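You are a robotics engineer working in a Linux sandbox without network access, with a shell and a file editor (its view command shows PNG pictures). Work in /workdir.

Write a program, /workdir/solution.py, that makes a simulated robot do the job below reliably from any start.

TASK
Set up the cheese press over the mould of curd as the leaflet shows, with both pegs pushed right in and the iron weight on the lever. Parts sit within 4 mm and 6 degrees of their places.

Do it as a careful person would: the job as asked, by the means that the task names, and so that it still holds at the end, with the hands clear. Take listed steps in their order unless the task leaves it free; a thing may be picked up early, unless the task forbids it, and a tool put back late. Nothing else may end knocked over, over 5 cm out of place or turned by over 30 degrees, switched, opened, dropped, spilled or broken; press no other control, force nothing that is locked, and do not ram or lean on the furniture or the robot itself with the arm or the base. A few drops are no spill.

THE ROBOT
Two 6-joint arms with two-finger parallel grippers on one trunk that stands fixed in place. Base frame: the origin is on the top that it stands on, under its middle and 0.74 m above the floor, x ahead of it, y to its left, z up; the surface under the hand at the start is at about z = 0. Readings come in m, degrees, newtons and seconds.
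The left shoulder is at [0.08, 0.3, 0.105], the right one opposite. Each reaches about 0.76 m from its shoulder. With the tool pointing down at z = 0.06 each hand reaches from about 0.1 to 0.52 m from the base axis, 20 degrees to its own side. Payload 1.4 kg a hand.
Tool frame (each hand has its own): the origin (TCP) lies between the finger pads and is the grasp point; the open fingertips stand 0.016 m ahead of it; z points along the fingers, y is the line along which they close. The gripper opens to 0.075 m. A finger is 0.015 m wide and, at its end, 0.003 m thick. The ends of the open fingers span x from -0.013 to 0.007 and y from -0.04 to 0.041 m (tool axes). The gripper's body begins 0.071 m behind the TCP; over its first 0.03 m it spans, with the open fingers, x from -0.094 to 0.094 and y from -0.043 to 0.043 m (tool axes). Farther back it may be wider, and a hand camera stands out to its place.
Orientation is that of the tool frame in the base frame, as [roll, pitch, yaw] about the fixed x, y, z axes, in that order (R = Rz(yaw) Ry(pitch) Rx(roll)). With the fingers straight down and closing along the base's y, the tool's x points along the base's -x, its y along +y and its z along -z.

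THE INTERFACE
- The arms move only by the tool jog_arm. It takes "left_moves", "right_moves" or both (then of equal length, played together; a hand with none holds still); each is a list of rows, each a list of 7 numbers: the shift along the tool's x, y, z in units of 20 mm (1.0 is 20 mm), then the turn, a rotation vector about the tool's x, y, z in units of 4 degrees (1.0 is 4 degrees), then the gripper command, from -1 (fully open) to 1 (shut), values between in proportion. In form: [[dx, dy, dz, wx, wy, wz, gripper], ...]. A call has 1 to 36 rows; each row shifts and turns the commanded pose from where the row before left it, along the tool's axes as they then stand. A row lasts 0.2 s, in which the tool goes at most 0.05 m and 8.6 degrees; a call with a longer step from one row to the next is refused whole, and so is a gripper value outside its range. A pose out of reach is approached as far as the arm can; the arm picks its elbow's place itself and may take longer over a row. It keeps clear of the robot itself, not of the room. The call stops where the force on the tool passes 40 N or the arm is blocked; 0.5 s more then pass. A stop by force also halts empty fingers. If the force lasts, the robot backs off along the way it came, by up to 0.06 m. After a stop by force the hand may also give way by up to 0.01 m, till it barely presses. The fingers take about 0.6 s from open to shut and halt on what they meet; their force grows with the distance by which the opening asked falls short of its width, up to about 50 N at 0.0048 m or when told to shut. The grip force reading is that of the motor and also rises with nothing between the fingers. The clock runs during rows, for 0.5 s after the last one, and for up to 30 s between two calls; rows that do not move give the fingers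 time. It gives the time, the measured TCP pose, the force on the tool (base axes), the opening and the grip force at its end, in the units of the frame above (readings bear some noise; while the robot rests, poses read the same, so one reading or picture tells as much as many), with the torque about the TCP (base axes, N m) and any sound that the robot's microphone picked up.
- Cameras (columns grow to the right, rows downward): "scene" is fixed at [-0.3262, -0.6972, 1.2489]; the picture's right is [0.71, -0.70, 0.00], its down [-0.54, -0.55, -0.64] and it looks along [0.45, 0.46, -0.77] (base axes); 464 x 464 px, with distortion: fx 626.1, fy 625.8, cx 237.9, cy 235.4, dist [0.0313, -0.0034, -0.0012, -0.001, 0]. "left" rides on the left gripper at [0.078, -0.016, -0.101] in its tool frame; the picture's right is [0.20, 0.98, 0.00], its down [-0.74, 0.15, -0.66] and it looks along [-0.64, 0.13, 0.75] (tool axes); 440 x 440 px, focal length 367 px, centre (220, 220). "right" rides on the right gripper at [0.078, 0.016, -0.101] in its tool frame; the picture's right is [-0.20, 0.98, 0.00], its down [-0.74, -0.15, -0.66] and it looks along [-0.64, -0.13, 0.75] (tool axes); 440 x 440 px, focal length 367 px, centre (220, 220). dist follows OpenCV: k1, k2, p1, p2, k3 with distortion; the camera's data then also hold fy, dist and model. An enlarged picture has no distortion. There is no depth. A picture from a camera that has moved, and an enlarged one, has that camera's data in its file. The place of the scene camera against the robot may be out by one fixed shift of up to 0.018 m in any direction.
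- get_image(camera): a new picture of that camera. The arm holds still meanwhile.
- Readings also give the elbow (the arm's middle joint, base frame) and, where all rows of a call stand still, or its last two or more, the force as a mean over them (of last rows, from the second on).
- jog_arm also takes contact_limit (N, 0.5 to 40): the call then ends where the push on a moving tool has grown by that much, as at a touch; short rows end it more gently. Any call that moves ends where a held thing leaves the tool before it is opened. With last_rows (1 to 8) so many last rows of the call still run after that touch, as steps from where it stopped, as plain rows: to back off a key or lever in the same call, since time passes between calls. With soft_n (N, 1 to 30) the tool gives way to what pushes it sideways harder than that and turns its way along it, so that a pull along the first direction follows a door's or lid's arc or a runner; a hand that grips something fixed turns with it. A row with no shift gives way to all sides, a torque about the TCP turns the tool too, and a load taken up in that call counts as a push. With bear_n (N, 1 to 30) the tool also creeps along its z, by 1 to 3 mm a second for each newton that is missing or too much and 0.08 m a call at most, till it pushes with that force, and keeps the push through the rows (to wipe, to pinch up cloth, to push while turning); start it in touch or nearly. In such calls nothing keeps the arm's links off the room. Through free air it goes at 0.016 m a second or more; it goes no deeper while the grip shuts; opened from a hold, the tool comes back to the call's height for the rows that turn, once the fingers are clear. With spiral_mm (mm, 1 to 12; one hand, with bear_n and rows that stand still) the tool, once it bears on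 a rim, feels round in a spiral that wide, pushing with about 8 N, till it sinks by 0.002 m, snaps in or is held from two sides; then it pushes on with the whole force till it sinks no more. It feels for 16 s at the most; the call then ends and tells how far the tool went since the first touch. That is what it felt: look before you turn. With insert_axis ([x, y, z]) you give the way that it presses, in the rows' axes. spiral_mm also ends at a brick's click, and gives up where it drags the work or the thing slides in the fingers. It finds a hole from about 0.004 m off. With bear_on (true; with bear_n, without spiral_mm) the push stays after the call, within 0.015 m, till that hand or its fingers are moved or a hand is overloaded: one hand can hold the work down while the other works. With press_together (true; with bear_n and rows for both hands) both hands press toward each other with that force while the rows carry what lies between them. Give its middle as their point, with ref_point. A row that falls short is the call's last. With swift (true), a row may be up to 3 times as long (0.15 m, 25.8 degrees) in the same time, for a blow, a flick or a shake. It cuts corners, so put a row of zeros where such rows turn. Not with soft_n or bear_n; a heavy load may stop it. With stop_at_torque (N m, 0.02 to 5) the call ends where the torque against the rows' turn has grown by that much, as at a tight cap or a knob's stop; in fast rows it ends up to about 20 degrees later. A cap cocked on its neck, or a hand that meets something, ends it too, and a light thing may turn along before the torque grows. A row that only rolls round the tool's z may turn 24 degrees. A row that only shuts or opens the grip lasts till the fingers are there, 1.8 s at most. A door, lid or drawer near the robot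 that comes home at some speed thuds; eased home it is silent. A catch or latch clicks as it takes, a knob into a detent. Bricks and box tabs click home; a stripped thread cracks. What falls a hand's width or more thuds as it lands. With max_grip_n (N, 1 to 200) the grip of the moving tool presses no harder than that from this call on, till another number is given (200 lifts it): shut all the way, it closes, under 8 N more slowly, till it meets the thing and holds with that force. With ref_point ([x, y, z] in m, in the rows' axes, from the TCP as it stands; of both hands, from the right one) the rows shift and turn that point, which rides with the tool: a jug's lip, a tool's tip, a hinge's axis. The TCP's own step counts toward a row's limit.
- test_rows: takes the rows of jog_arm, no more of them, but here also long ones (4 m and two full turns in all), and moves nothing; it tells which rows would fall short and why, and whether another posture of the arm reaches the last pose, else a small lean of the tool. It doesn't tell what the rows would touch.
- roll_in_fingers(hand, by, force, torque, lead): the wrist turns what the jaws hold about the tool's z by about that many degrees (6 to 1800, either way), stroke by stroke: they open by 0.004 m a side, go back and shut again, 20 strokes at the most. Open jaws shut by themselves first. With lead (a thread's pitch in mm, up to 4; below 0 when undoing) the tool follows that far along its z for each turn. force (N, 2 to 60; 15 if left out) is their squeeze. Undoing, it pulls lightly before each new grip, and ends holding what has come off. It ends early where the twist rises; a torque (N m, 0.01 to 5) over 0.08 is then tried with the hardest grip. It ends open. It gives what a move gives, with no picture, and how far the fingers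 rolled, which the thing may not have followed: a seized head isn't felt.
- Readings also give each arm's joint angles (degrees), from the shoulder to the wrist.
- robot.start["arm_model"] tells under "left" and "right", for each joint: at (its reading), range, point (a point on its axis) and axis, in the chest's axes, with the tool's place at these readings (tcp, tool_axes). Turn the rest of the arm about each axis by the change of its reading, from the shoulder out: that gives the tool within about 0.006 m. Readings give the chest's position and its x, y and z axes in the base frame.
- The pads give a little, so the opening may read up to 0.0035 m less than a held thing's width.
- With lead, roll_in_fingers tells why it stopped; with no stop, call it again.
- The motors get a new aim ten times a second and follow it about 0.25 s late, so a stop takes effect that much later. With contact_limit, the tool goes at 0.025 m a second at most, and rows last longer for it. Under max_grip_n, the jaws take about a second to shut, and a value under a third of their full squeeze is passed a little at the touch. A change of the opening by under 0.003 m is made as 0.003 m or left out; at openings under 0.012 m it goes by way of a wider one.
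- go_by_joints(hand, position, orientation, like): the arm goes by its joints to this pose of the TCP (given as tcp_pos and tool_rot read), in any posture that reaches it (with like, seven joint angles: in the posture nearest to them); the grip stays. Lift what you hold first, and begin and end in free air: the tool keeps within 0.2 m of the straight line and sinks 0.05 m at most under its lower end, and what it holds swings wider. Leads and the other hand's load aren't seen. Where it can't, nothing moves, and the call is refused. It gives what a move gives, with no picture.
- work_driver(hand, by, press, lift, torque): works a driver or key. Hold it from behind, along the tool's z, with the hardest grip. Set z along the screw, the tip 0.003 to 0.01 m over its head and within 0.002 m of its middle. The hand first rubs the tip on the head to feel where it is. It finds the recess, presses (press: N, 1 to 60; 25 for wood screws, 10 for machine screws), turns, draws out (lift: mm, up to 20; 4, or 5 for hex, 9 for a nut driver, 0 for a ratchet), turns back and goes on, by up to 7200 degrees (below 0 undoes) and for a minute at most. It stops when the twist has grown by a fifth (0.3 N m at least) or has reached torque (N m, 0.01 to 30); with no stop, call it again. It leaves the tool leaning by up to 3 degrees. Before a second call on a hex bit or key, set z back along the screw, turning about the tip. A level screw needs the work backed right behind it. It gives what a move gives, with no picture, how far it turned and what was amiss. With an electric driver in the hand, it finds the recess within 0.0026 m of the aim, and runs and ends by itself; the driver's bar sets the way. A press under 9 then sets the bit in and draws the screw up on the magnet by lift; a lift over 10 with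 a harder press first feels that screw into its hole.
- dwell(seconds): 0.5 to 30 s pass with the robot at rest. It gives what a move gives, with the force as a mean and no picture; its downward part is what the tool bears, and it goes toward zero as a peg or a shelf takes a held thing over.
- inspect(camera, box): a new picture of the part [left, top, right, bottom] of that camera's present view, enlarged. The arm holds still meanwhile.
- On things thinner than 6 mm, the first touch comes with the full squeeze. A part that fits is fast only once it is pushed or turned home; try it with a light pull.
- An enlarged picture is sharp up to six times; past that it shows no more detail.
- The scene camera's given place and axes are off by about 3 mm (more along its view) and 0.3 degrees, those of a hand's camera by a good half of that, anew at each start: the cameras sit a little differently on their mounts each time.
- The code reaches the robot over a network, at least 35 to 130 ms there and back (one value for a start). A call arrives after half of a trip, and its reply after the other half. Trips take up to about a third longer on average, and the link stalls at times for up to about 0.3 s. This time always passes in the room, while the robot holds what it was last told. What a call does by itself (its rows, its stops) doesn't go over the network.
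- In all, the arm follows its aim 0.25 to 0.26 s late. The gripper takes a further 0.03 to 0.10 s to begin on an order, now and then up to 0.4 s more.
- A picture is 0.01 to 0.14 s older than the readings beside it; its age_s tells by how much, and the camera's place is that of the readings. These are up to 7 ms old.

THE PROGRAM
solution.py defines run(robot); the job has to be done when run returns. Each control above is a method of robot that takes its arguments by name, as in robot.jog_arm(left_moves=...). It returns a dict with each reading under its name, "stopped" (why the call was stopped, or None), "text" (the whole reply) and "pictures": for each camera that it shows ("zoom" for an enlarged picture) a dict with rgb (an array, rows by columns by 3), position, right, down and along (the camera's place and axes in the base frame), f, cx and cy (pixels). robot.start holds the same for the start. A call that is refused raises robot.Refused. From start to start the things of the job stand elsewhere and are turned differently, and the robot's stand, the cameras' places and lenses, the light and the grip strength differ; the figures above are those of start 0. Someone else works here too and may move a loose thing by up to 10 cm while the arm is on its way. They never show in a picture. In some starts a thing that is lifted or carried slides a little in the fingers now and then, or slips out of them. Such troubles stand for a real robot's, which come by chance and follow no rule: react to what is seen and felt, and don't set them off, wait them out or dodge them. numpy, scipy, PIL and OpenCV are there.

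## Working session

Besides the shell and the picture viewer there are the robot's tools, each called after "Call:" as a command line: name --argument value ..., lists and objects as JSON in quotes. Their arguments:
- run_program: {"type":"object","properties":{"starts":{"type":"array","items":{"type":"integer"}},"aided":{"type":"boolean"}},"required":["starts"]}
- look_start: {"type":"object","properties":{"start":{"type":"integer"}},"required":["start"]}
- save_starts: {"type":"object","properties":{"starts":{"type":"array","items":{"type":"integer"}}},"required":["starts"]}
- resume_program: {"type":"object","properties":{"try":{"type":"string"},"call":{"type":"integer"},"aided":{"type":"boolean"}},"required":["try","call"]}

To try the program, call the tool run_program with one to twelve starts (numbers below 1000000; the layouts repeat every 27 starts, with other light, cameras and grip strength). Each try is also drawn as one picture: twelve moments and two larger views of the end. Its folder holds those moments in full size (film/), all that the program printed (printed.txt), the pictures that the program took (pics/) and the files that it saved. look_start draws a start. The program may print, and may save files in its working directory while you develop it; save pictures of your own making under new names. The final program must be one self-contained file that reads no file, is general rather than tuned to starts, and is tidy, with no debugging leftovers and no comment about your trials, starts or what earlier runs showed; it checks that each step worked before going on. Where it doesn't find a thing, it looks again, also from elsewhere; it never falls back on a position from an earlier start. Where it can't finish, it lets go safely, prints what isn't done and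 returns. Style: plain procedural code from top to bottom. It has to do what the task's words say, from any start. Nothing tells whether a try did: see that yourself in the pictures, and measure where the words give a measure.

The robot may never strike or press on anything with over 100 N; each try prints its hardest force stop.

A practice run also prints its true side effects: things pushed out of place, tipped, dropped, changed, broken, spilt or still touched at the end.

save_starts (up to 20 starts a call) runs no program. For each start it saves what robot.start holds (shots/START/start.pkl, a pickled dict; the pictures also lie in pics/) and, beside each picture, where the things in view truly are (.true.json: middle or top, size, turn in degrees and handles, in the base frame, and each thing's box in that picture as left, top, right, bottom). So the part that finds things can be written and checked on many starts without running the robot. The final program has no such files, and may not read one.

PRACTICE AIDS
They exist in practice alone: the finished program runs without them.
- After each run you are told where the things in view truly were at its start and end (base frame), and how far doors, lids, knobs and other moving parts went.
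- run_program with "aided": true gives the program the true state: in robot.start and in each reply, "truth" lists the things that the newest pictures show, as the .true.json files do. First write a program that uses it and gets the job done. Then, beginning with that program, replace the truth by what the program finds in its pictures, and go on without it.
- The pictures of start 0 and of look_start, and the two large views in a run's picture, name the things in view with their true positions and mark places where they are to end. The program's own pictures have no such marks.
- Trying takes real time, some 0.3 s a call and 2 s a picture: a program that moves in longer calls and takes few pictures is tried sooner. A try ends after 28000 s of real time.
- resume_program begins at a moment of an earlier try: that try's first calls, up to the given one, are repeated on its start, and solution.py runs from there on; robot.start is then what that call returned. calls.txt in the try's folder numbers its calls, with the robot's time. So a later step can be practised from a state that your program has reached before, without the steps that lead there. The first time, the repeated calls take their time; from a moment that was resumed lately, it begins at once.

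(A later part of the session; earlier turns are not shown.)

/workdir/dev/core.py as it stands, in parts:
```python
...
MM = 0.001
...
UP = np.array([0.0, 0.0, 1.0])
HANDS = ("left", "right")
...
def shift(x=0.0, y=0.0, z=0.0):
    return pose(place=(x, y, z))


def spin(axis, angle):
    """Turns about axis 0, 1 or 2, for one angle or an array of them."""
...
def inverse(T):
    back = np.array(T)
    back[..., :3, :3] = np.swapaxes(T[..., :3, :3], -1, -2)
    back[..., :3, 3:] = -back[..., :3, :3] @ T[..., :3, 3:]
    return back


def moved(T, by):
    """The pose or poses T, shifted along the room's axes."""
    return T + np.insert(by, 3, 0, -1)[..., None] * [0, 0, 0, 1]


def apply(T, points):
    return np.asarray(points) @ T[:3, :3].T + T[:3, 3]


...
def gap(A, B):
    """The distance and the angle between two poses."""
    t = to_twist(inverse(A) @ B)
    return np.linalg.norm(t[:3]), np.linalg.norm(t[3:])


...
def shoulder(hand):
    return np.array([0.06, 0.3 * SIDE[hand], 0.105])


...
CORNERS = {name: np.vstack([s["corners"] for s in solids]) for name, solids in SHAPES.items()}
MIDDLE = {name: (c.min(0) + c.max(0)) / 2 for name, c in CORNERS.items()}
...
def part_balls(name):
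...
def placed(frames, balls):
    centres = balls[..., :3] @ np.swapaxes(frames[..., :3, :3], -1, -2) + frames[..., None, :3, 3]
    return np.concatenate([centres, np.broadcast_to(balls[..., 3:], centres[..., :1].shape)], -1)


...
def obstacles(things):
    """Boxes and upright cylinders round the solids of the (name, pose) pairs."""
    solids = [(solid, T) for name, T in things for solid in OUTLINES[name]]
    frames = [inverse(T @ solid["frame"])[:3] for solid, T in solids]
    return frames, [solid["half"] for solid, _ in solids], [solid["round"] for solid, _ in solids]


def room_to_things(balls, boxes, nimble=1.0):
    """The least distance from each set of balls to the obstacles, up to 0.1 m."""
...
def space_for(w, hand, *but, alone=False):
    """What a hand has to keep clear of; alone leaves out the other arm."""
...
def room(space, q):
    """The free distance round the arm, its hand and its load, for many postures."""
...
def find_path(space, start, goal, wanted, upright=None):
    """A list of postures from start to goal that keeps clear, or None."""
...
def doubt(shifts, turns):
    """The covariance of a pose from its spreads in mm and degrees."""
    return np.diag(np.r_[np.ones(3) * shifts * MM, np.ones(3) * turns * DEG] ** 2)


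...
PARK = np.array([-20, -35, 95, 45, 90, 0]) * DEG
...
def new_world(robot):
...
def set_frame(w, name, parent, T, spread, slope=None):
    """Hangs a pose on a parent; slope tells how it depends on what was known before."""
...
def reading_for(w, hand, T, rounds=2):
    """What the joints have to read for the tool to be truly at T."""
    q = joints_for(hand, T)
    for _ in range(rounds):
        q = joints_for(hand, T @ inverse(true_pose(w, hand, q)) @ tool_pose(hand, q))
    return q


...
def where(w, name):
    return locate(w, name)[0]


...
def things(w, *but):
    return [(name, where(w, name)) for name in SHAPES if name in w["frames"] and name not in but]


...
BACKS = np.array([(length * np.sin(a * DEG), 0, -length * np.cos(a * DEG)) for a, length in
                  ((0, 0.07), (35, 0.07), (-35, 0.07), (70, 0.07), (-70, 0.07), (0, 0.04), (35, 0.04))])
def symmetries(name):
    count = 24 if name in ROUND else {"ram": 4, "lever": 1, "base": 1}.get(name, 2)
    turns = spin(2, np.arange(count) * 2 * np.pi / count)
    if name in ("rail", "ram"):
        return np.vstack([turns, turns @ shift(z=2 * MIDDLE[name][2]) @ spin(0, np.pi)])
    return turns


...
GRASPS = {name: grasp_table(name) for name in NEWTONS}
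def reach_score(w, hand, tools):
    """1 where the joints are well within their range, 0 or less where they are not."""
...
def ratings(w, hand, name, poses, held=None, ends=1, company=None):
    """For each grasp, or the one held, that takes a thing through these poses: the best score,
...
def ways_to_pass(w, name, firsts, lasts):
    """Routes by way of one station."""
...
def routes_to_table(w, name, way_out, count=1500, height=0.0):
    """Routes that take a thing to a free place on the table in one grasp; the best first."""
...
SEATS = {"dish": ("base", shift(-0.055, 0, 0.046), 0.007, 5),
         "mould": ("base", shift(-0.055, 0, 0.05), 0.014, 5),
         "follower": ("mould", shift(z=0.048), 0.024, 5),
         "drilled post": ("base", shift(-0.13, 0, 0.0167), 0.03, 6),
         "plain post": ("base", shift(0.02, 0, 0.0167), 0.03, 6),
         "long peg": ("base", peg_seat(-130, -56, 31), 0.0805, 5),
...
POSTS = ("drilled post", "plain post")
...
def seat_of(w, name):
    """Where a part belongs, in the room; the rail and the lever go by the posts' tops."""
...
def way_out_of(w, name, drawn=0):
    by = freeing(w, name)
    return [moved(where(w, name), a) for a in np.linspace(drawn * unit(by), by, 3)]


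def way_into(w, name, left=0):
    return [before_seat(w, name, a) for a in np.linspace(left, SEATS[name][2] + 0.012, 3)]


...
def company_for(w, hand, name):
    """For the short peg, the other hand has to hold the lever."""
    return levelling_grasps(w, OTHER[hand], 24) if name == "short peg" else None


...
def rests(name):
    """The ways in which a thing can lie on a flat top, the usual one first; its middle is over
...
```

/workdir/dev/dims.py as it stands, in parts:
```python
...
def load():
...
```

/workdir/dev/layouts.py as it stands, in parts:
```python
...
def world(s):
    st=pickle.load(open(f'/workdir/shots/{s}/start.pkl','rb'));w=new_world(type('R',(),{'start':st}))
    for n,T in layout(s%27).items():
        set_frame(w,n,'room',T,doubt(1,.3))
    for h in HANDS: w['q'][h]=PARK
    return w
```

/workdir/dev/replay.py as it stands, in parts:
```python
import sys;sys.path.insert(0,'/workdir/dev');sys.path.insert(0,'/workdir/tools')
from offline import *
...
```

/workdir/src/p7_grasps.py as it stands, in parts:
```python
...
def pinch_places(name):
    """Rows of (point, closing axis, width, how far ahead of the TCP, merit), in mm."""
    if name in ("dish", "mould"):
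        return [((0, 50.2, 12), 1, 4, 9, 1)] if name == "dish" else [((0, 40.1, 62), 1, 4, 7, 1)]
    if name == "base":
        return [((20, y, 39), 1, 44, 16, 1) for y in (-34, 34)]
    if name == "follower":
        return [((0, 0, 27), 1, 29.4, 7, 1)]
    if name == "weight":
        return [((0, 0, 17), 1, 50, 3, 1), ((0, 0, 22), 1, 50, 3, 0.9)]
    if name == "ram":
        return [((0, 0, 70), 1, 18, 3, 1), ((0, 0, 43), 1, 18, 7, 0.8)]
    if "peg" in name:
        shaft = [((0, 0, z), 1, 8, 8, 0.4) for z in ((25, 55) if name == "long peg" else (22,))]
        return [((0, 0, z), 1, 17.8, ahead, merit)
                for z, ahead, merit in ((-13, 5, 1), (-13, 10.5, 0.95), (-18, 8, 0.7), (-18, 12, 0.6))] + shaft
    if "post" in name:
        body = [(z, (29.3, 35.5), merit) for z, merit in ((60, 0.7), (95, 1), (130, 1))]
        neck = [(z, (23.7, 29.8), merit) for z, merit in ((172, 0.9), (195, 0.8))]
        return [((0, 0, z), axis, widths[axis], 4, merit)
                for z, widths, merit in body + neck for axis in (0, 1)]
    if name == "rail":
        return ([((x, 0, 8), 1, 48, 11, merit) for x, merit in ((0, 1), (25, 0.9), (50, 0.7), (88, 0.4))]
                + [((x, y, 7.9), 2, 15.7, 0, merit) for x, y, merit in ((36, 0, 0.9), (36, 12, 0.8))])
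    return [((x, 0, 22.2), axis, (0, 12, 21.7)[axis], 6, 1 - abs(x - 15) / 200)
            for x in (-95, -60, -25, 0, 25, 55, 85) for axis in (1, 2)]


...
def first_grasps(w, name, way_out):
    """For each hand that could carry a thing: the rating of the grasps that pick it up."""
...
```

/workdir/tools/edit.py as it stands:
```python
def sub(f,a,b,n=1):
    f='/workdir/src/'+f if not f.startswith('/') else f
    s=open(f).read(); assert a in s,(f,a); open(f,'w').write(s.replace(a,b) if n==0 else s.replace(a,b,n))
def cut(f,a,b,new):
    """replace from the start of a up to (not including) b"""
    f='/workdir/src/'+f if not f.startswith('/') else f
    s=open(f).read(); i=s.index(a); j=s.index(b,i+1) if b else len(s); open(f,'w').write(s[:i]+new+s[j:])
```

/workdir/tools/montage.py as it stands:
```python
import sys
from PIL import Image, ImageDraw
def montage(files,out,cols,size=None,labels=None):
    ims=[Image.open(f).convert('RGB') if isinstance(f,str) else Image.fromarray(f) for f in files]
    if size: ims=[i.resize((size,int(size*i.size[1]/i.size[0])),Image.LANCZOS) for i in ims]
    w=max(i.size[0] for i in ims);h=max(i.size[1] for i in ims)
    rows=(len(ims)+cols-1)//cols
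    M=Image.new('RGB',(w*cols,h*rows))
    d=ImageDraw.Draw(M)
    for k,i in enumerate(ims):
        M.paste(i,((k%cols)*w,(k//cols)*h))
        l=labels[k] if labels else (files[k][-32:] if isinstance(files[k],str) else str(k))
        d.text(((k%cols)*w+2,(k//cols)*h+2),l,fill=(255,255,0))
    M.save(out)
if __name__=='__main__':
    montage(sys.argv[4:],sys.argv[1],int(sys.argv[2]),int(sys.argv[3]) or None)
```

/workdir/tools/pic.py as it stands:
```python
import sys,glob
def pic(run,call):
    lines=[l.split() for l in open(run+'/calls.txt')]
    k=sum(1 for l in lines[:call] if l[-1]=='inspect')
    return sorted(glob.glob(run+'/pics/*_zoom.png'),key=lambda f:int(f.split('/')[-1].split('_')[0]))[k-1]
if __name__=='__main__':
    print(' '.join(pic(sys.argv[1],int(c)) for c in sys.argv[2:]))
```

```bash
cd /workdir && mkdir -p bak/src_1710 && cp src/*.py bak/src_1710/ && cat dev/layouts.py | head -60; cat /tmp/c2.py; cat tools/build.py; ls dev; cat src/p4_fitting.py
```

```text
import sys;sys.path.insert(0,'/workdir/dev')
from truth import *
import pickle,time,json,glob
np.set_printoptions(precision=1,suppress=True,linewidth=160)
def layout(s):
    T={}
    for k in (s,s+27):
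      for f in glob.glob(f'/workdir/shots/{k}/pics/*.true.json'):
        j=json.load(open(f))
        for t in (j if isinstance(j,list) else j['things']): T[t['name']]=t
    P=true_poses(list(T.values()))
    if 'peg block' not in P:
        c=P['lever'][:3,3]*[1,1,0]-[.03,.4,0];Z=spin(2,-np.pi/2)
        P.update({'rack':shift(c[0],c[1]+0.07,0)@Z,'peg block':shift(c[0]-.111,c[1]+.12,0)@Z,'cradle':shift(c[0]+.03,c[1]+.4,0)@Z})
    P.setdefault('weight',shift(.33,.4,0))
    c=P['peg block'][:3,3]-[-.111,.12,0]
    P.setdefault('ram',shift(c[0],c[1],.004))
    P.setdefault('long peg',P['peg block']@shift(-.03,-.0448,.03)@spin(0,-np.pi/2))
    P.setdefault('short peg',P['peg block']@shift(.03,-.0448,.03)@spin(0,-np.pi/2))
    return P
def world(s):
    st=pickle.load(open(f'/workdir/shots/{s}/start.pkl','rb'));w=new_world(type('R',(),{'start':st}))
    for n,T in layout(s%27).items():
        set_frame(w,n,'room',T,doubt(1,.3))
    for h in HANDS: w['q'][h]=PARK
    return w
import sys;sys.path.insert(0,'/workdir/dev')
from layouts import *
names=sys.argv[1].split(',') if sys.argv[1]!='all' else list(SEATS)
for s in map(int,sys.argv[2:]):
    w=world(s);o=[];t=time.time()
    for n in SEATS:
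        if n in names:
            r=plan_step(w,n)
            if r is None: o.append(n[:5]+':NONE')
            else:
                o.append('%s:%s%s%s%s %.1f'%(n[:3],'('+r['draw']['hand'][0]+')' if r['draw'] else '',r['hand'][0].upper(),'' if r['station'] is None else ('~' if r['in air'] else '_')+r['next']['hand'][0].upper(),'+' if r['left'] else '',r['value']/(2 if r['station'] is None else 1)))
        set_frame(w,n,'room',seat_of(w,n),doubt(1,.3))
    print(s,' '.join(o),'%.0fs'%(time.time()-t),flush=True)
import sys,glob,re
def build(files,final=False):
    s='\n\n'.join(open(f).read() for f in files)
    if final:
        s=re.sub(r'[ ]*#DEV\{.*?#DEV\}\n','',s,flags=re.S)
        s=''.join(l for l in s.splitlines(True) if '# DEV' not in l)
        s=re.sub(r'\n{4,}','\n\n\n',s).rstrip()+'\n'
    return s
if __name__=='__main__':
    parts=sorted(glob.glob('/workdir/src/p*.py'))
    open('/workdir/dev/core.py','w').write(build(parts))
    if 'final' in sys.argv: open('/workdir/solution.py','w').write(build(parts,True))
    elif 'dev' in sys.argv: open('/workdir/solution.py','w').write(build(parts))
__pycache__
armcal.pkl
core.py
d.pkl
d2.pkl
devlib.py
dims.py
kin.py
layouts.py
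mock.py
offline.py
refit.py
replay.py
shapes_param.py
survey_solution.py
truth.py
# ---------------------------------------------------------------- fitting shapes to pictures

WARMTH = {"wood": 2, "dark": 2, "pale": 2, "cream": 2, "brass": 3, "red": 2, "blue": -2}
LIGHTNESS = {"white": 1, "paper": 1, "table": 0}


def all_edges(solids):
    """Rows of (start, end, normal, normal), and which of them belong to holes."""
    cuts = {id(cut): cut for solid in solids for cut in solid["cuts"]}
    edges = [solid["edges"] for solid in solids] + [cut["edges"] for cut in cuts.values()]
    hollow = np.repeat(np.arange(len(edges)) >= len(solids), [len(e) for e in edges])
    return np.vstack(edges), hollow


def make_view(picture):
    rgb = picture["rgb"].astype(np.float32)
    log = np.log(cv2.GaussianBlur(rgb, (0, 0), 0.8) + 12)
    return {"rgb": cv2.GaussianBlur(rgb, (0, 0), 0.6), "f": picture["f"], "size": len(rgb),
            "centre": np.array([picture["cx"], picture["cy"]]) - 0.5, "maps": {},
            "tones": np.dstack([log.mean(2), log[..., 0] - log[..., 2], log[..., 0] - log[..., 1]])}


def pixels(view, points):
    return points[..., :2] / np.maximum(points[..., 2:], 1e-3) * view["f"] + view["centre"]


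def rays_through(view, uv):
    return np.c_[(uv - view["centre"]) / view["f"], np.ones(len(uv))]


def in_frame(view, uv, border=3):
    return ((uv > border) & (uv < view["size"] - 1 - border)).all(-1)


def cast(scenery, rays):
    """Depth, stuff and name of what each ray from the camera meets first."""
    depth = np.full(len(rays), 9.0)
    stuff = np.full(len(rays), "", object)
    owner = np.full(len(rays), "", object)
    ways = unit(rays)
    for name, solids, T in scenery:
        back = inverse(T)
        for solid in solids:
            middle = apply(T, solid["middle"])
            aside = middle @ middle - np.maximum(ways @ middle, 0) ** 2
            near = np.flatnonzero(aside < solid["half"] @ solid["half"])
            if len(near):
                t = first_hit(solid, back[:3, 3], rays[near] @ T[:3, :3])
                hit = t < depth[near]
                depth[near[hit]], stuff[near[hit]], owner[near[hit]] = t[hit], solid["stuff"], name
    return depth, stuff, owner


def edge_marks(view, name, T, others, count, anywhere=False):
    """Points on the edges of a part that the camera can see, with the contrast due there."""
    edges, hollow = EDGES[name]
    sight = inverse(T)[:3, 3] - edges[:, :2].mean(1)
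    facing = np.einsum("ijk,ik->ij", edges[:, 2:], sight) > 0
    sharp = (edges[:, 2] * edges[:, 3]).sum(1) < 0.84
    use = np.where(hollow, sharp, (facing[:, 0] != facing[:, 1]) | (sharp & facing[:, 0]))
    ends = apply(T, edges[:, :2])
    use &= ends[..., 2].max(1) > 0.03
    length = use * view["f"] / np.maximum(ends[..., 2].mean(1), 0.05) * np.linalg.norm(
        np.cross(ends[:, 1] - ends[:, 0], unit(ends.mean(1))), axis=1)
    total = np.r_[0, np.cumsum(length)]
    stations = np.arange(0.7, total[-1], 1.5)
    index = np.searchsorted(total, stations) - 1
    share = (stations - total[index]) / length[index]
    X = ends[index, 0] + share[:, None] * (ends[index, 1] - ends[index, 0])
    keep = np.flatnonzero((X[:, 2] > 0.03) & (anywhere | in_frame(view, pixels(view, X))))
    stride = len(keep) // (2 * count) + 1
    keep = keep[::stride]
    index, share, X = index[keep], share[keep], X[keep]
    uv = pixels(view, X)
    tangent = unit(pixels(view, X + 1e-4 * unit(ends[index, 1] - ends[index, 0])) - uv)
    normal = tangent[:, ::-1] * [1, -1]
    rays = rays_through(view, np.vstack([uv - normal, uv, uv + normal]))
    depth, stuff, owner = (a.reshape(3, -1) for a in cast(others + [(name, SHAPES[name], T)], rays))
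    bend = abs((X[:, 2] / np.maximum(depth[::2], MM)).sum(0) - 2) * view["f"]
    mine = owner[::2] == name
    seen = (depth[1] > X[:, 2] - 0.001) & mine.any(0) & (bend > 0.05)
    seen &= (mine | (depth[::2] > X[:, 2] - 0.004)).all(0)
    warm = np.array([WARMTH.get(b, 0) - WARMTH.get(a, 0) for a, b in stuff[::2].T])
    light = np.array([LIGHTNESS.get(b, np.nan) - LIGHTNESS.get(a, np.nan) for a, b in stuff[::2].T])
    kind = np.where(abs(warm) > 1, 1, np.where(abs(light) > 0, 2, 0))
    flip = np.where(kind == 1, warm < 0, (kind == 2) & (light < 0))
    marks = {"X": X, "normal": np.where(flip[:, None], -normal, normal), "kind": kind,
             "index": index, "share": share,  # DEV
             "outline": mine[0] != mine[1], "length": np.full(len(X), 1.5 * stride),
             "outward": np.where(flip, -1, 1) * (mine[0] * 1 - mine[1])}
    return {key: value[seen] for key, value in marks.items()}


def edge_maps(view, blur):
    """Edge directions as complex pictures: any edge, toward warm, toward light."""
    if 0 not in view["maps"]:
        tones = view["tones"]
        g = (cv2.Sobel(tones, -1, 1, 0) + 1j * cv2.Sobel(tones, -1, 0, 1)) / 8
        power = abs(g[..., 0]) ** 2 + 0.5 * abs(g[..., 1]) ** 2
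        maps = [(g[..., 0] ** 2 + 0.5 * g[..., 1] ** 2) / (power + 0.035 ** 2),
                g[..., 1] / np.hypot(abs(g[..., 1]), 0.07),
                g[..., 0] / np.hypot(abs(g[..., 0]), 0.07)]
        view["maps"][0] = np.array(maps, np.complex64)
    if blur not in view["maps"]:
        maps = view["maps"][0].view(np.float32).reshape(3, view["size"], -1, 2)
        maps = np.array([cv2.GaussianBlur(m, (0, 0), blur) for m in maps]).view(np.complex64)[..., 0]
        maps *= np.hypot(1, 0.7 * blur)
        maps[:, [0, -1]] = maps[:, :, [0, -1]] = 0
        view["maps"][blur] = maps
    return view["maps"][blur]


def edge_support(view, marks, uv, blur):
    """How well the picture's edges agree with each of the marks, if they fall at uv."""
    way = marks["normal"] @ [1, -1j]
    way = np.where(marks["kind"] == 0, way ** 2 * np.where(marks["outline"], 1, 0.6), way)
    u, v = np.moveaxis(np.clip(uv + 0.5, 0, view["size"] - 1).astype(int), -1, 0)
    return np.minimum((edge_maps(view, blur)[marks["kind"], v, u] * way).real, 1)


def pixel_motion(view, T, X):
    """How the pixels of points X move with a small twist of the part at T."""
    local = apply(inverse(T), X)
    motion = np.concatenate([np.broadcast_to(np.eye(3), (len(X), 3, 3)),
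                             np.cross(np.eye(3), local[:, None])], 1) @ T[:3, :3].T
    slope = X[:, None, :2] / X[:, None, 2:]
    return (motion[..., :2] - slope * motion[..., 2:]) * view["f"] / X[:, None, 2:]


def coarse_twists(view, marks, T, root, rng):
    """The likeliest twists (in units of root's columns) that lay the marks on edges."""
    motion = np.einsum("nik,ij->jnk", pixel_motion(view, T, marks["X"]), root).reshape(6, -1)
    basis, reach, _ = np.linalg.svd(motion, full_matrices=False)
    reach = reach / np.sqrt(len(marks["X"]))
    uv = pixels(view, marks["X"])
    blurs = [b for b in (12, 8, 5, 3, 2, 1.2) if b < max(reach[0] / 2.5, 1.3)][-5:]
    z = rng.normal(size=(2500 if len(blurs) > 1 else 500, 6)) * np.where(reach > blurs[0] / 2, 1.3, 0)
    z[0] = 0
    for step, blur in enumerate(np.repeat(blurs, 2)):
        moved = uv + (z @ basis.T @ motion).reshape(len(z), -1, 2)
        score = edge_support(view, marks, moved, blur).mean(1) - 0.006 * (z ** 2).sum(1)
        order = np.argsort(-score)[:40]
        best = z[order]
        jitter = np.minimum(0.6, (0.8 if step % 2 else 1.2) * blur / np.maximum(reach, 1e-6))
        z = np.vstack([best, best[(rng.random(600) ** 2 * 40).astype(int)]
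                       + rng.normal(size=(600, 6)) * jitter * rng.random((600, 1))])
    apart = np.linalg.norm((best - best[0]) * reach, axis=1) > 3
    return np.vstack([best[:1], best[apart][:1]]) @ basis.T


def edge_offsets(view, marks, span):
    """The offsets and strengths of the picture's edges across each mark."""
    steps = np.arange(-span - 2, span + 2.1, 0.5)
    normal = marks["normal"][:, None, None]
    uv = (pixels(view, marks["X"])[:, None, None] + steps[:, None, None] * normal
          + np.array([-1.3, 0, 1.3])[:, None] * normal[..., ::-1] * [1, -1]).astype(np.float32)
    rgb, tones = (cv2.remap(view[key], uv.reshape(len(uv), -1, 2), None, cv2.INTER_CUBIC,
                            borderMode=cv2.BORDER_REPLICATE).reshape(len(uv), -1, 3, 3).mean(2)
                  for key in ("rgb", "tones"))
    slope = np.linalg.norm(rgb[:, 2:] - rgb[:, :-2], axis=2)
    before, here, after = slope[:, 2:-4], slope[:, 3:-3], slope[:, 4:-2]
    peak = (here >= before) & (here > after)
    offset = steps[4:-4] + 0.25 * (after - before) / np.maximum(2 * here - before - after, 1e-6)
    step = tones[:, 7:-1] - tones[:, 1:-7]
    plain = np.hypot(step[..., 0], 0.7 * step[..., 1])
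    kind = marks["kind"][:, None]
    size = np.where(kind == 1, np.maximum(step[..., 1] + 0.25 * abs(step[..., 0]), 0),
                    np.where(kind == 2, np.maximum(step[..., 0], 0), plain))
    strength = size ** 2 / (size ** 2 + np.where(kind == 0, 0.09, 0.16) ** 2)
    return np.where(peak, offset, 0), strength * peak


def settle(view, name, prior, root, z, others):
    """Refines a twist from the prior pose till the part's edges lie on the picture's."""
    for span, widths in ((5, (2.5, 1.8, 1.3)), (3, (1.2, 0.9, 0.8))):
        T = prior @ from_twist(root @ z[:6])
        marks = edge_marks(view, name, T, others, 260)
        if len(marks["X"]) < 12:
            return None
        scale = np.clip(0.0004 * view["f"] / marks["X"][:, 2].mean(), 1, 2)
        offset, strength = edge_offsets(view, marks, round(span * scale))
        rows = np.einsum("nik,nk->ni", pixel_motion(view, T, marks["X"]), marks["normal"])
        swell = marks["outward"] * np.hypot(0.3, 0.0002 * view["f"] / marks["X"][:, 2])
        A, start = np.c_[rows @ root, swell], np.r_[z[:6], 0]
        z = start
        noise = np.hypot(0.35, 0.00015 * view["f"] / marks["X"][:, 2])
        noise *= np.sqrt(max(len(A) / 25, 1))
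        for width in np.repeat(widths, 2) * scale:
            miss = offset - (A @ (z - start))[:, None]
            match = strength / (1 + (miss / width) ** 2) ** 2
            found = offset[np.arange(len(A)), match.argmax(1)]
            match = match.max(1)
            weight = match * np.where(marks["outline"], 1, 0.7) / noise ** 2
            z = np.linalg.solve(A.T * weight @ A + np.eye(7), A.T * weight @ (found + A @ start))
    worth = np.where(marks["outline"], 1, 0.4)
    return {"pose": prior @ from_twist(root @ z[:6]), "surprise": np.linalg.norm(z),
            "middle": apply(inverse(T), marks["X"].mean(0)), "swell": swell * np.sqrt(weight),
            "extent": np.sqrt(marks["X"].var(0)[:2].sum()),
            "quality": match @ worth / worth.sum(), "length": marks["length"].sum(),
            "count": match.sum(),  # DEV
            "marks": marks, "found": found, "weight": weight, "about": T, "match": match,  # DEV
            "rows": rows * np.sqrt(weight)[:, None],
            "values": (found + A @ start) * np.sqrt(weight)}


def fit_part(view, name, prior, spread, others, rng):
    """Fits a part near its prior pose in the camera's frame; None if too little shows."""
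    values, vectors = np.linalg.eigh(spread)
    root = vectors * np.sqrt(np.maximum(values, 1e-14))
    marks = edge_marks(view, name, prior, others, 110)
    if len(marks["X"]) < 12:
        return None
    fits = [settle(view, name, prior, root, z, others)
            for z in coarse_twists(view, marks, prior, root, rng)]
    return max((f for f in fits if f), key=lambda f: f["quality"] - 0.004 * f["surprise"] ** 2,
               default=None)


def finger_solids(opening):
    levels = [(-61, -96, 24), (-47, -96, 24), (-38, -62, 19), (-15, -33, 9), (17, -6, 4)]
    solids = []
    for side in (1, -1):
        rings = [[(x, -0.5 * side, z), (8, -0.5 * side, z), (8, y * side, z), (x, y * side, z)][::side]
                 for z, x, y in levels]
        solids += [loft(rings[k:k + 2], "robot", at=shift(y=side * opening / 2)) for k in range(4)]
    return solids


HAND_SOLIDS = [box(-43, 0, -84, -56, 106, 126, "robot"), box(-44, 0, -200, -84, 64, 64, "robot")]
LINK_SOLIDS = {0: [box(10, 0, -105, 45, 100, 90, "robot")], 1: [box(0, 0, 0, 305, 85, 95, "robot")],
               2: [box(-55, 0, -35, 285, 85, 85, "robot")], 3: [box(-30, 0, -30, 112, 140, 85, "robot")]}
STALK = [box(45, 0, -128, -94, 120, 60, "robot")]
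TRUNK = [box(0, 0, 0, 110, 110, 110, "robot"),
         box(0, 0, 60, 590, 60, 60, "robot", at=spin(1, -0.29)),
         box(-120, 0, 540, 800, 170, 150, "robot")]
TABLE = [box(330, 0, -30, -0.3, 900, 2000, "table")]
EDGES = {name: all_edges(solids) for name, solids in SHAPES.items()}
# The dish's walls mirror what is round them, and the top of the follower's knob shows no rim.
EDGES["follower"] = tuple(part[EDGES["follower"][0][:, :2, 2].min(1) < 0.037] for part in EDGES["follower"])
EDGES["dish"] = tuple(part[EDGES["dish"][0][:, :2, 2].min(1) > 0.017] for part in EDGES["dish"])
```

```bash
cd /workdir && cat > dev/restore.py <<'EOF'
import sys;sys.path.insert(0,'/workdir/dev')
from layouts import *
def states(run):
    f=open(f'/workdir/runs/{run}/fits.pkl','rb')
    while True:
        try: yield pickle.load(f)
        except EOFError: return
def restore(run,call=10**9):
    last=None
    for s in states(run):
        if s['call']>call: break
        last=s
    st=pickle.load(open('/workdir/shots/0/start.pkl','rb'));w=new_world(type('R',(),{'start':st}))
    w.update(last['w'])
    ys=np.concatenate([apply(T,CORNERS[n])[:,1] for n,T in things(w)]);w['span']=(ys.min(),ys.max())
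    w['log']=sys.stdout
    return w
EOF
cat > /tmp/t1.py <<'EOF'
import sys;sys.path.insert(0,'/workdir/dev')
from restore import *
for run in ('023_start17','023_start41'):
    w=restore(run);w['step']='ram'
    T=where(w,'ram');print(run,apply(T,MIDDLE['ram'])/MM,T[:3,2],w['held'],w['span'])
    for h in HANDS:
        r=ratings(w,h,'ram',way_out_of(w,'ram'));print(h,'first',np.sort(r['score'])[-3:].round(2),(r['score']>0).sum(),len(r['score']))
        r=ratings(w,h,'ram',way_into(w,'ram'));print(h,'last',np.sort(r['score'])[-3:].round(2),(r['score']>0).sum())
        S=symmetries('ram');G=GRASPS['ram']['G'];tools=(T@S[:,None]@G).reshape(-1,4,4)
        rs=reach_score(w,h,tools);print(' reach',(rs>0).sum(),len(rs))
EOF
export OMP_NUM_THREADS=1 OPENBLAS_NUM_THREADS=1; python3 /tmp/t1.py
```

```text
023_start17 [341.8  62.2  55.1] [ 0.2 -1.   0. ] {'left': None, 'right': None} (np.float64(-0.2810571367190177), np.float64(0.6284139586202426))
left first [-0.6 -0.6 -0.6] 0 65
left last [0.8 0.8 0.8] 9
 reach 40 520
right first [-0.6 -0.6 -0.6] 0 65
right last [1. 1. 1.] 7
 reach 58 520
023_start41 [ 466.6 -758.3    9.1] [-0.8 -0.6  0. ] {'left': None, 'right': None} (np.float64(-0.7912218170333916), np.float64(0.18185928397424928))
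left first [-0.6 -0.6 -0.6] 0 65
left last [-0.6  0.4  0.6] 2
 reach 0 520
right first [-0.6 -0.6 -0.6] 0 65
right last [1. 1. 1.] 8
 reach 101 520
```

```bash
cd /workdir && python3 - <<'EOF'
import sys;sys.path.insert(0,'/workdir/tools')
from edit import sub,cut
sub('p7_grasps.py','''        return [((0, 0, 70), 1, 18, 3, 1), ((0, 0, 43), 1, 18, 7, 0.8)]''','''        return [((0, 0, z), 1, 18, ahead, merit)
                for z, ahead, merit in ((70, 3, 1), (43, 7, 0.8), (43, 12, 0.7), (72, 12, 0.7))]''')
EOF
python3 tools/build.py; cat > /tmp/mc.py <<'EOF'
import sys;sys.path.insert(0,'/workdir/dev')
from layouts import *
rng=np.random.default_rng(1)
names=sys.argv[1].split(',') if sys.argv[1]!='all' else list(SEATS)
def dropped(w,name):
    a,b=where(w,name)[:3,3],seat_of(w,name)[:3,3]
    while True:
        p=a+(b-a)*rng.uniform()**1.5+rng.normal(0,.06,3);p[2]=0
        R=rests(name);R=R[1:] if name in ('ram','long peg','short peg')+POSTS else R
        T=moved(spin(2,rng.uniform(0,7))@R[rng.integers(len(R))],p)
        m=apply(inverse(where(w,'base')),p)
        if abs(m[0])<.17 and abs(m[1])<.05: T=moved(T,.0465*UP)
        if room_to_things(placed(T,part_balls(name))[None],obstacles(things(w,name)))[0]>(-.002 if T[2,3]>.04 else .002) and p[0]>.1: return T
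if __name__=='__main__':
  res={n:[] for n in names}
  for s in map(int,sys.argv[2:]):
    w=world(s)
    for n in SEATS:
        if n in names:
            home=w['frames'][n]
            for k in range(6):
                w['frames'][n]=home
                w['frames'][n]=('room',dropped(w,n))
                f=first_grasps(w,n,way_out_of(w,n))
                res[n].append(max((x['score']*GRASPS[n]['merit']).max() for x in f.values()))
        set_frame(w,n,'room',seat_of(w,n),doubt(1,.3))
  for n in names: r=np.array(res[n]);print(n,len(GRASPS[n]['G']),'ok %.2f'%(r>0).mean(),'>0.2 %.2f'%(r>.2).mean())
EOF
export OMP_NUM_THREADS=1 OPENBLAS_NUM_THREADS=1; time python3 /tmp/mc.py all 1 2 5 8 12 14 16 17
```

```text
dish 4 ok 0.98 >0.2 0.98
mould 10 ok 1.00 >0.2 1.00
follower 15 ok 1.00 >0.2 1.00
drilled post 173 ok 0.73 >0.2 0.69
plain post 173 ok 0.94 >0.2 0.88
long peg 172 ok 0.88 >0.2 0.79
rail 239 ok 1.00 >0.2 0.96
ram 132 ok 0.79 >0.2 0.71
lever 419 ok 0.92 >0.2 0.79
short peg 171 ok 0.81 >0.2 0.54
weight 72 ok 0.98 >0.2 0.96
real	1m55.662s
user	1m53.623s
sys	0m1.057s
```

```bash
cd /workdir && cat > /tmp/mc2.py <<'EOF'
import sys;sys.path.insert(0,'/tmp')
from mc import *
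bad=[]
for s in map(int,sys.argv[2:]):
    w=world(s)
    for n in SEATS:
        if n in names:
            home=w['frames'][n]
            for k in range(6):
                w['frames'][n]=home
                T=dropped(w,n);w['frames'][n]=('room',T)
                f=first_grasps(w,n,way_out_of(w,n))
                v=max((x['score']*GRASPS[n]['merit']).max() for x in f.values())
                if v<=0.05:
                    m=apply(T,MIDDLE[n]);tools=(T@symmetries(n)[:,None]@GRASPS[n]['G']).reshape(-1,4,4);tools=tools[tools[:,2,2]<-.3]
                    near=sorted((room_to_things(placed(T,part_balls(n))[None],obstacles([(o,U)]))[0],o) for o,U in things(w,n))[:2]
                    print(s,n,(m/MM).round(),'r%.2f'%min(np.linalg.norm((m-shoulder(h))[:2]) for h in HANDS),[(reach_score(w,h,tools)>0).sum().item() for h in HANDS],[(o,int(d*1000)) for d,o in near])
                    bad.append((s,n,T))
            w['frames'][n]=home
        set_frame(w,n,'room',seat_of(w,n),doubt(1,.3))
pickle.dump(bad,open('/tmp/bad.pkl','wb'))
EOF
export OMP_NUM_THREADS=1 OPENBLAS_NUM_THREADS=1; time python3 /tmp/mc2.py "drilled post,long peg,ram,lever,short peg" 1 2 5 8 12 14 16 17
```

```text
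1 drilled post [505. -95.  18.] r0.49 [7, 54] [('rack', 4), ('ram', 28)]
1 long peg [316.  45.   7.] r0.36 [379, 518] [('peg block', 6), ('base', 26)]
1 short peg [359.  44.   9.] r0.39 [493, 325] [('peg block', 12), ('base', 28)]
1 short peg [382. 175.  56.] r0.35 [562, 182] [('base', 0), ('plain post', 13)]
1 short peg [455. 264.   9.] r0.40 [615, 88] [('cradle', 5), ('base', 25)]
1 short peg [260. 357.   9.] r0.21 [459, 131] [('base', 8), ('long peg', 14)]
2 drilled post [ 588. -801.   18.] r0.73 [0, 0] [('base', 100), ('cradle', 100)]
2 drilled post [ 498. -692.   18.] r0.59 [0, 0] [('rack', 8), ('ram', 30)]
2 long peg [ 310. -419.    7.] r0.28 [5, 421] [('base', 17), ('peg block', 43)]
2 ram [ 546. -716.    9.] r0.64 [0, 21] [('rack', 38), ('base', 100)]
2 ram [ 377. -705.    9.] r0.51 [0, 39] [('rack', 24), ('base', 100)]
2 short peg [469. -53.   9.] r0.48 [401, 260] [('base', 18), ('cradle', 52)]
5 long peg [ 241. -359.    7.] r0.19 [176, 638] [('peg block', 9), ('short peg', 42)]
5 lever [555. -51.  13.] r0.55 [7, 28] [('leaflet', 7), ('cradle', 22)]
5 lever [ 429. -182.   59.] r0.39 [7, 45] [('base', 3), ('plain post', 17)]
5 short peg [ 418. -195.   56.] r0.37 [241, 344] [('base', 0), ('plain post', 46)]
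5 short peg [408.  13.  56.] r0.45 [285, 478] [('base', 0), ('dish', 8)]
8 drilled post [ 538. -452.   18.] r0.50 [0, 19] [('rack', 12), ('lever', 36)]
8 drilled post [ 628. -474.   15.] r0.59 [0, 8] [('rack', 37), ('base', 100)]
8 drilled post [ 775. -465.   15.] r0.73 [0, 0] [('base', 100), ('cradle', 100)]
8 drilled post [ 729. -487.   15.] r0.69 [0, 4] [('base', 100), ('cradle', 100)]
8 long peg [ 282. -180.    7.] r0.25 [204, 685] [('base', 3), ('dish', 44)]
8 long peg [ 270. -242.    7.] r0.22 [356, 526] [('base', 7), ('plain post', 38)]
8 long peg [ 248. -283.    7.] r0.19 [311, 629] [('base', 19), ('plain post', 68)]
8 ram [ 398. -272.   56.] r0.34 [8, 72] [('base', 0), ('plain post', 13)]
8 ram [ 482. -799.    9.] r0.65 [0, 0] [('base', 100), ('cradle', 100)]
8 short peg [ 309. -314.    9.] r0.25 [109, 656] [('base', 3), ('plain post', 68)]
8 short peg [ 302. -147.    9.] r0.29 [443, 380] [('base', 2), ('dish', 33)]
12 drilled post [560. 221.  15.] r0.51 [26, 0] [('leaflet', 3), ('lever', 9)]
12 drilled post [566. 152.  15.] r0.53 [36, 0] [('leaflet', 12), ('cradle', 24)]
12 drilled post [536. 154.  18.] r0.50 [38, 4] [('cradle', 15), ('lever', 25)]
12 ram [500. -69.   9.] r0.50 [37, 93] [('rack', 13), ('lever', 23)]
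12 lever [551. 124.  22.] r0.52 [34, 0] [('leaflet', 25), ('cradle', 36)]
14 long peg [ 166. -244.    7.] r0.12 [457, 794] [('base', 45), ('dish', 67)]
14 ram [ 277. -348.   56.] r0.22 [0, 92] [('base', 0), ('plain post', 14)]
14 ram [ 400. -434.    9.] r0.37 [0, 164] [('rack', 7), ('base', 16)]
14 lever [ 323. -348.   59.] r0.27 [0, 52] [('base', 4), ('plain post', 19)]
16 drilled post [ 606. -177.   18.] r0.56 [3, 1] [('rack', 53), ('base', 100)]
16 ram [340. -48.   9.] r0.38 [129, 73] [('base', 10), ('peg block', 17)]
16 short peg [411. -96.   9.] r0.41 [408, 329] [('peg block', 5), ('rack', 7)]
17 short peg [107.  27.   9.] r0.28 [556, 638] [('base', 5), ('long peg', 19)]
real	1m4.920s
user	1m3.337s
sys	0m1.139s
```

```bash
cd /workdir && cat > /tmp/t2.py <<'EOF'
import sys;sys.path.insert(0,'/workdir/dev')
from restore import *
w=restore('023_start33',1018);name='short peg';w['step']=name;w['done']=list(SEATS)[:9]
G=inverse(w['frames'][name][1]);S=symmetries(name)
d=[min(sum(np.array(gap(s@g,G))*[1,.05]) for s in S) for g in GRASPS[name]['G']];row=int(np.argmin(d))
w['grasp']['right']={'row':row,'back':0};w['opening']['right']=GRASPS[name]['opening'][row]
comp={h:company_for(w,h,name) for h in HANDS};print({h:[round(c['value'],2) for c in comp[h]][:8] for h in HANDS})
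lasts={h:ratings(w,h,name,way_into(w,name),company=comp[h]) for h in HANDS}
for h in HANDS: print(h,np.sort(lasts[h]['score']*GRASPS[name]['merit'])[-5:].round(2))
firsts=first_grasps(w,name,None)
for k in range(2): print([(r['next']['hand'],r['in air'],round(r['value'],2)) for r in ways_to_pass(w,name,firsts,lasts)])
print('table',len(routes_to_table(w,name,None,6000,0)))
# other order
g=comp['right'][0];qr=w['q']['right'].copy();w['q']['right']=PARK;w['opening']['left']=GRASPS['lever']['opening'][g['row']]
for g in comp['right'][:3]:
    T=where(w,'lever')@g['G'];w['q']['left']=PARK;w['q']['right']=PARK
    print('left path',find_path(space_for(w,'left'),PARK,reading_for(w,'left',T@shift(*BACKS[g['back']])),.022) is not None)
    w['q']['left']=reading_for(w,'left',T)
    print(' right path',room(space_for(w,'right'),qr[None]),[find_path(space_for(w,'right'),PARK,qr,x) is not None for x in (.022,.012)])
EOF
export OMP_NUM_THREADS=1 OPENBLAS_NUM_THREADS=1; time python3 /tmp/t2.py; grep SITE runs/023_start33/log.txt | cut -c1-150
```

```text
{'left': [np.float64(0.61), np.float64(0.61), np.float64(0.59), np.float64(0.47), np.float64(0.45), np.float64(0.42), np.float64(0.41), np.float64(0.4)], 'right': [np.float64(0.72), np.float64(0.68), np.float64(0.65), np.float64(0.65), np.float64(0.65), np.float64(0.59), np.float64(0.59), np.float64(0.52)]}
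left [0.6 0.6 0.6 0.6 0.6]
right [0.2 0.2 0.3 0.4 0.4]
[]
[]
table 0
left path True
 right path [-0.] [True, True]
left path True
 right path [0.] [False, True]
left path True
 right path [0.] [False, False]
 155.8   286 SITE [ 215.1 -135. ] -97 60.13 [26.   5.2  3.4  5.4  6.7  3.5  2.9  3.2  1.9  1.9]
 155.8   286 SITE [ 328.3 -118.8] -106 35.53 [3.9 3.7 2.5 4.5 3.8 1.9 1.9 2.  1.9 1.9]
 155.8   286 SITE [ 348.1 -129.7] -94 37.58 [5.  3.7 2.1 4.5 5.2 1.9 1.9 1.9 1.9 1.9]
real	0m47.012s
user	0m42.858s
sys	0m3.839s
```

```bash
cd /workdir && grep "weigh.*plain post" runs/023_start7/log.txt | grep -v WRONG | cut -c1-7,14-120 | head -30; echo; grep "weigh.*plain post" runs/023_start7/log.txt | grep -c WRONG; grep "confirm.* base\|find.* base" runs/023_start7/log.txt | cut -c1-7,14-120 | head -8; grep "find.*post" runs/023_start7/log.txt | cut -c1-7,14-120 | head -40 | tr '\n' ';'
```

```text
  31.2 TOUR ['mould', 'leaflet', 'peg block', 'rack', 'rail', 'dish', 'follower', 'weight', 'ram', 'long peg', 'sh
  67.1 TOUR ['mould', 'leaflet', 'peg block', 'dish', 'follower', 'weight'] ['base', 'drilled post', 'plain post',
 100.8    weigh 59 left plain post 0.20 = q0.43 e0.48 t1.00 n81 ok 32mm 6d s2.2
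 100.8    weigh 59 left plain post 0.21 = q0.44 e0.48 t1.00 n79 ok 29mm 6d s2.2
 158.5    weigh 129 left plain post 0.16 = q0.40 e0.39 t1.00 n69 ok 30mm 11d s1.4
 158.5    weigh 129 left plain post 0.17 = q0.40 e0.43 t1.00 n71 ok 30mm 11d s1.6
 305.8    weigh 234 left plain post 0.17 = q0.41 e0.41 t1.00 n63 ok 35mm 5d s1.4
 406.5    weigh 304 left plain post 0.40 = q0.60 e0.68 t1.00 n73 ok 31mm 11d s1.8
 406.5    weigh 306 scene plain post 0.00 = q0.06 e0.10 t0.06 n52 ok 40mm 11d s2.8
 406.5    weigh 306 scene plain post 0.00 = q0.06 e0.10 t0.06 n53 ok 40mm 11d s1.7
 421.6    weigh 313 right plain post 0.00 = q0.13 e0.08 t0.09 n87 ok 34mm 11d s1.1
 421.6    weigh 313 right plain post 0.00 = q0.12 e0.12 t0.08 n90 ok 31mm 11d s1.3
1278.6    weigh 954 scene plain post 0.45 = q0.60 e0.75 t1.00 n67 ok 3mm 0d other s2.4
1278.6    weigh 954 scene plain post 0.28 = q0.45 e0.63 t1.00 n68 ok 6mm 0d other s1.7

199
  31.2 find scene base 0.0 
  67.1 find left base 0.0 
  85.2 find right base 0.0 
 100.8 find left base 0.0 
 115.3 find left base 0.0 
 129.4 find left base 0.43 ok 5mm 0d
 144.4 confirm left base 0.53 0.66 3.19 faith 0.35 0.08
 158.5 confirm left base 0.44 0.41 2.63 faith 0.39 0.1
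  31.2 find scene drilled post 0.06 WRONG 419mm 92d;  31.2 find scene plain post 0.05 WRONG 435mm 108d other;  67.1 find left drilled post 0.0 ;  67.1 find left plain post 0.0 ;  85.2 find right drilled post 0.0 ;  85.2 find right plain post 0.0 ; 100.8 find left drilled post 0.54 ok 6mm 2d other; 100.8 find left plain post 0.21 ok 29mm 6d; 115.3 find left plain post 0.12 WRONG 48mm 13d; 129.4 find left plain post 0.22 WRONG 32mm 46d; 144.4 find left plain post 0.05 WRONG 120mm 0d; 158.5 find left plain post 0.17 ok 30mm 11d; 158.5 find scene plain post 0.09 WRONG 421mm 92d other; 179.5 find left plain post 0.11 WRONG 156mm 129d other; 204.5 find left plain post 0.07 WRONG 107mm 49d other; 240.1 find right plain post 0.11 WRONG 194mm 90d; 249.3 find right plain post 0.0 ; 265.4 find left plain post 0.04 WRONG 155mm 65d; 289.2 find right plain post 0.0 ; 305.8 find left plain post 0.15 ok 35mm 5d; 319.2 find left plain post 0.1 WRONG 133mm 130d other; 340.3 find left plain post 0.08 WRONG 199mm 90d; 360.9 find right plain post 0.0 ; 377.5 find left plain post 0.0 WRONG 205mm 23d; 392.7 find right plain post 0.0 ; 406.5 find left plain post 0.4 ok 31mm 11d; 421.6 find right plain post 0.12 WRONG 24mm 25d; 442.1 find right plain post 0.0 ; 456.3 find right plain post 0.0 ; 468.9 find right plain post 0.0 ; 485.4 find right plain post 0.02 WRONG 347mm 90d;1278.6 find left plain post 0.0 ;1278.6 find right plain post 0.0 ;1278.6 find scene plain post 0.43 ok 3mm 0d other;
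```

```bash
cd /workdir && python3 - <<'EOF'
import json,glob
for f in glob.glob('/workdir/shots/7/pics/*.true.json'):
    j=json.load(open(f))
    for t in (j if isinstance(j,list) else j['things']):
        if 'post' in t['name'] or 'base' in t['name']: print(f[-20:],{k:t[k] for k in t if k!='box'})
EOF
grep "post" runs/022_start7/log.txt | grep "find \|FOUND\|confirm" | cut -c1-7,14-100 | tail -12; python3 tools/pic.py runs/023_start7 304 129 59 313; sed -n 1,60p dev/truth.py | grep -n "post" 
```

```text
/000_scene.true.json {'name': 'cheese press base', 'centre': [0.244, -0.109, 0.027], 'size': [0.34, 0.132, 0.053], 'yaw': -6.0, 'tilt': 0, 'foot_top_z': [0.0, 0.053]}
/000_scene.true.json {'name': 'drilled post', 'centre': [0.173, -0.124, 0.061], 'size': [0.03, 0.036, 0.238], 'yaw': 43.0, 'tilt': 90, 'foot_top_z': [0.046, 0.076]}
/000_scene.true.json {'name': 'plain post', 'centre': [0.555, -0.17, 0.119], 'size': [0.03, 0.036, 0.238], 'yaw': 38.0, 'tilt': 0, 'foot_top_z': [0.0, 0.238]}
/000_right.true.json {'name': 'cheese press base', 'centre': [0.244, -0.109, 0.027], 'size': [0.34, 0.132, 0.053], 'yaw': -6.0, 'tilt': 0, 'foot_top_z': [0.0, 0.053]}
/000_right.true.json {'name': 'drilled post', 'centre': [0.173, -0.124, 0.061], 'size': [0.03, 0.036, 0.238], 'yaw': 43.0, 'tilt': 90, 'foot_top_z': [0.046, 0.076]}
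/000_right.true.json {'name': 'plain post', 'centre': [0.555, -0.17, 0.119], 'size': [0.03, 0.036, 0.238], 'yaw': 38.0, 'tilt': 0, 'foot_top_z': [0.0, 0.238]}
s/000_left.true.json {'name': 'cheese press base', 'centre': [0.244, -0.109, 0.027], 'size': [0.34, 0.132, 0.053], 'yaw': -6.0, 'tilt': 0, 'foot_top_z': [0.0, 0.053]}
s/000_left.true.json {'name': 'drilled post', 'centre': [0.173, -0.124, 0.061], 'size': [0.03, 0.036, 0.238], 'yaw': 43.0, 'tilt': 90, 'foot_top_z': [0.046, 0.076]}
s/000_left.true.json {'name': 'plain post', 'centre': [0.555, -0.17, 0.119], 'size': [0.03, 0.036, 0.238], 'yaw': 38.0, 'tilt': 0, 'foot_top_z': [0.0, 0.238]}
 118.6 find left plain post 0.08 WRONG 90mm 67d
 136.8 confirm left drilled post 0.63 1.0 1.59 faith 0.6 1.56
 136.8 find left plain post 0.09 WRONG 111mm 2d
 157.4 find right plain post 0.0 
 172.2 find left plain post 0.05 WRONG 132mm 97d other
 172.2 find scene plain post 0.1 WRONG 433mm 92d other
 189.9 confirm left drilled post 0.6 0.94 1.11 faith 0.6 2.01
 189.9 find left plain post 0.43 WRONG 10mm 38d other
 189.9 confirm scene plain post 0.69 0.31 1.46 faith 0.26 0.08
 209.9 confirm left plain post 0.52 1.0 1.04 faith 0.58 0.34
 209.9 FOUND drilled post 0.60 WRONG 10mm 38d
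 209.9 FOUND plain post 0.58 ok 12mm 0d
runs/023_start7/pics/341_zoom.png runs/023_start7/pics/150_zoom.png runs/023_start7/pics/072_zoom.png runs/023_start7/pics/350_zoom.png
2:NAMES={'cheese press base':'base','whey dish':'dish','cheese mould':'mould','round follower':'follower','drilled post':'drilled post','plain post':'plain post','guide rail':'rail','square ram':'ram','press lever':'lever','iron weight':'weight','long peg':'long peg','short peg':'short peg','leaflet':'leaflet'}
```

```bash
cd /workdir && python3 tools/montage.py v/a.png 4 330 runs/023_start7/pics/341_zoom.png runs/023_start7/pics/150_zoom.png runs/023_start7/pics/072_zoom.png runs/023_start7/pics/350_zoom.png; sed -n 1,40p dev/truth.py | cut -c1-220; grep -n "weigh.* plain post" runs/023_start7/log.txt | awk '$2>129' | sort -k8 -r | cut -c1-110 | head -12
```

```text
from core import *
NAMES={'cheese press base':'base','whey dish':'dish','cheese mould':'mould','round follower':'follower','drilled post':'drilled post','plain post':'plain post','guide rail':'rail','square ram':'ram','press lever':'lever'
def bbox(n):
    C=np.vstack([s['corners'] for s in SHAPES[n]]);return (C.min(0)+C.max(0))/2
def true_poses(things,fixtures=True):
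    P={}
    for t in things:
        n=NAMES.get(t['name'])
        if not n: continue
        R=spin(2,t['yaw']*DEG)
        if 'peg' in n: R=R@spin(0,-t['tilt']*DEG)
        elif t['tilt']>45: R=R@spin(1,t['tilt']*DEG)
        P[n]=shift(*t['centre'])@R@shift(*-bbox(n))
        if t['foot_top_z'][0]==0 and t['tilt']==0: P[n][2,3]=0
    if fixtures:
        c=None
        for t in things:
            if t['name']=='square ram': c=np.array(t['centre'])
        if c is None:
            for t in things:
                if t['name']=='short peg': c=np.array(t['centre'])+[.147,-.09,0]
        if c is not None:
            Z=spin(2,-np.pi/2)
            P['rack']=shift(c[0],c[1]+0.07,0)@Z
            P['peg block']=shift(c[0]-.111,c[1]+.12,0)@Z
            P['cradle']=shift(c[0]+.03,c[1]+.4,0)@Z
    return P
706: 406.5   214    weigh 304 left plain post 0.40 = q0.60 e0.68 t1.00 n73 ok 31mm 11d s1.8
247: 129.4    85    weigh 97 left plain post 0.22 = q0.45 e0.49 t1.00 n81 WRONG 32mm 46d s0.8
558: 305.8   174    weigh 234 left plain post 0.17 = q0.41 e0.41 t1.00 n63 ok 35mm 5d s1.4
319: 158.5   101    weigh 129 left plain post 0.17 = q0.40 e0.43 t1.00 n71 ok 30mm 11d s1.6
318: 158.5   100    weigh 129 left plain post 0.16 = q0.40 e0.39 t1.00 n69 ok 30mm 11d s1.4
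246: 129.4    85    weigh 97 left plain post 0.14 = q0.29 e0.48 t1.00 n85 WRONG 34mm 69d s0.7
463: 240.1   155    weigh 190 right plain post 0.14 = q0.21 e0.77 t0.87 n51 WRONG 193mm 90d s1.0
736: 421.6   219    weigh 318 right plain post 0.12 = q0.35 e0.41 t0.83 n81 WRONG 29mm 25d s1.9
431: 204.5   149    weigh 176 left plain post 0.12 = q0.35 e0.37 t0.95 n36 WRONG 118mm 49d other s1.3
733: 421.6   218    weigh 317 right plain post 0.12 = q0.33 e0.44 t0.84 n85 WRONG 24mm 25d s2.0
460: 240.1   154    weigh 189 right plain post 0.12 = q0.26 e0.56 t0.80 n63 WRONG 194mm 90d s2.4
461: 240.1   154    weigh 189 right plain post 0.12 = q0.21 e0.67 t0.87 n56 WRONG 193mm 90d s1.0
```

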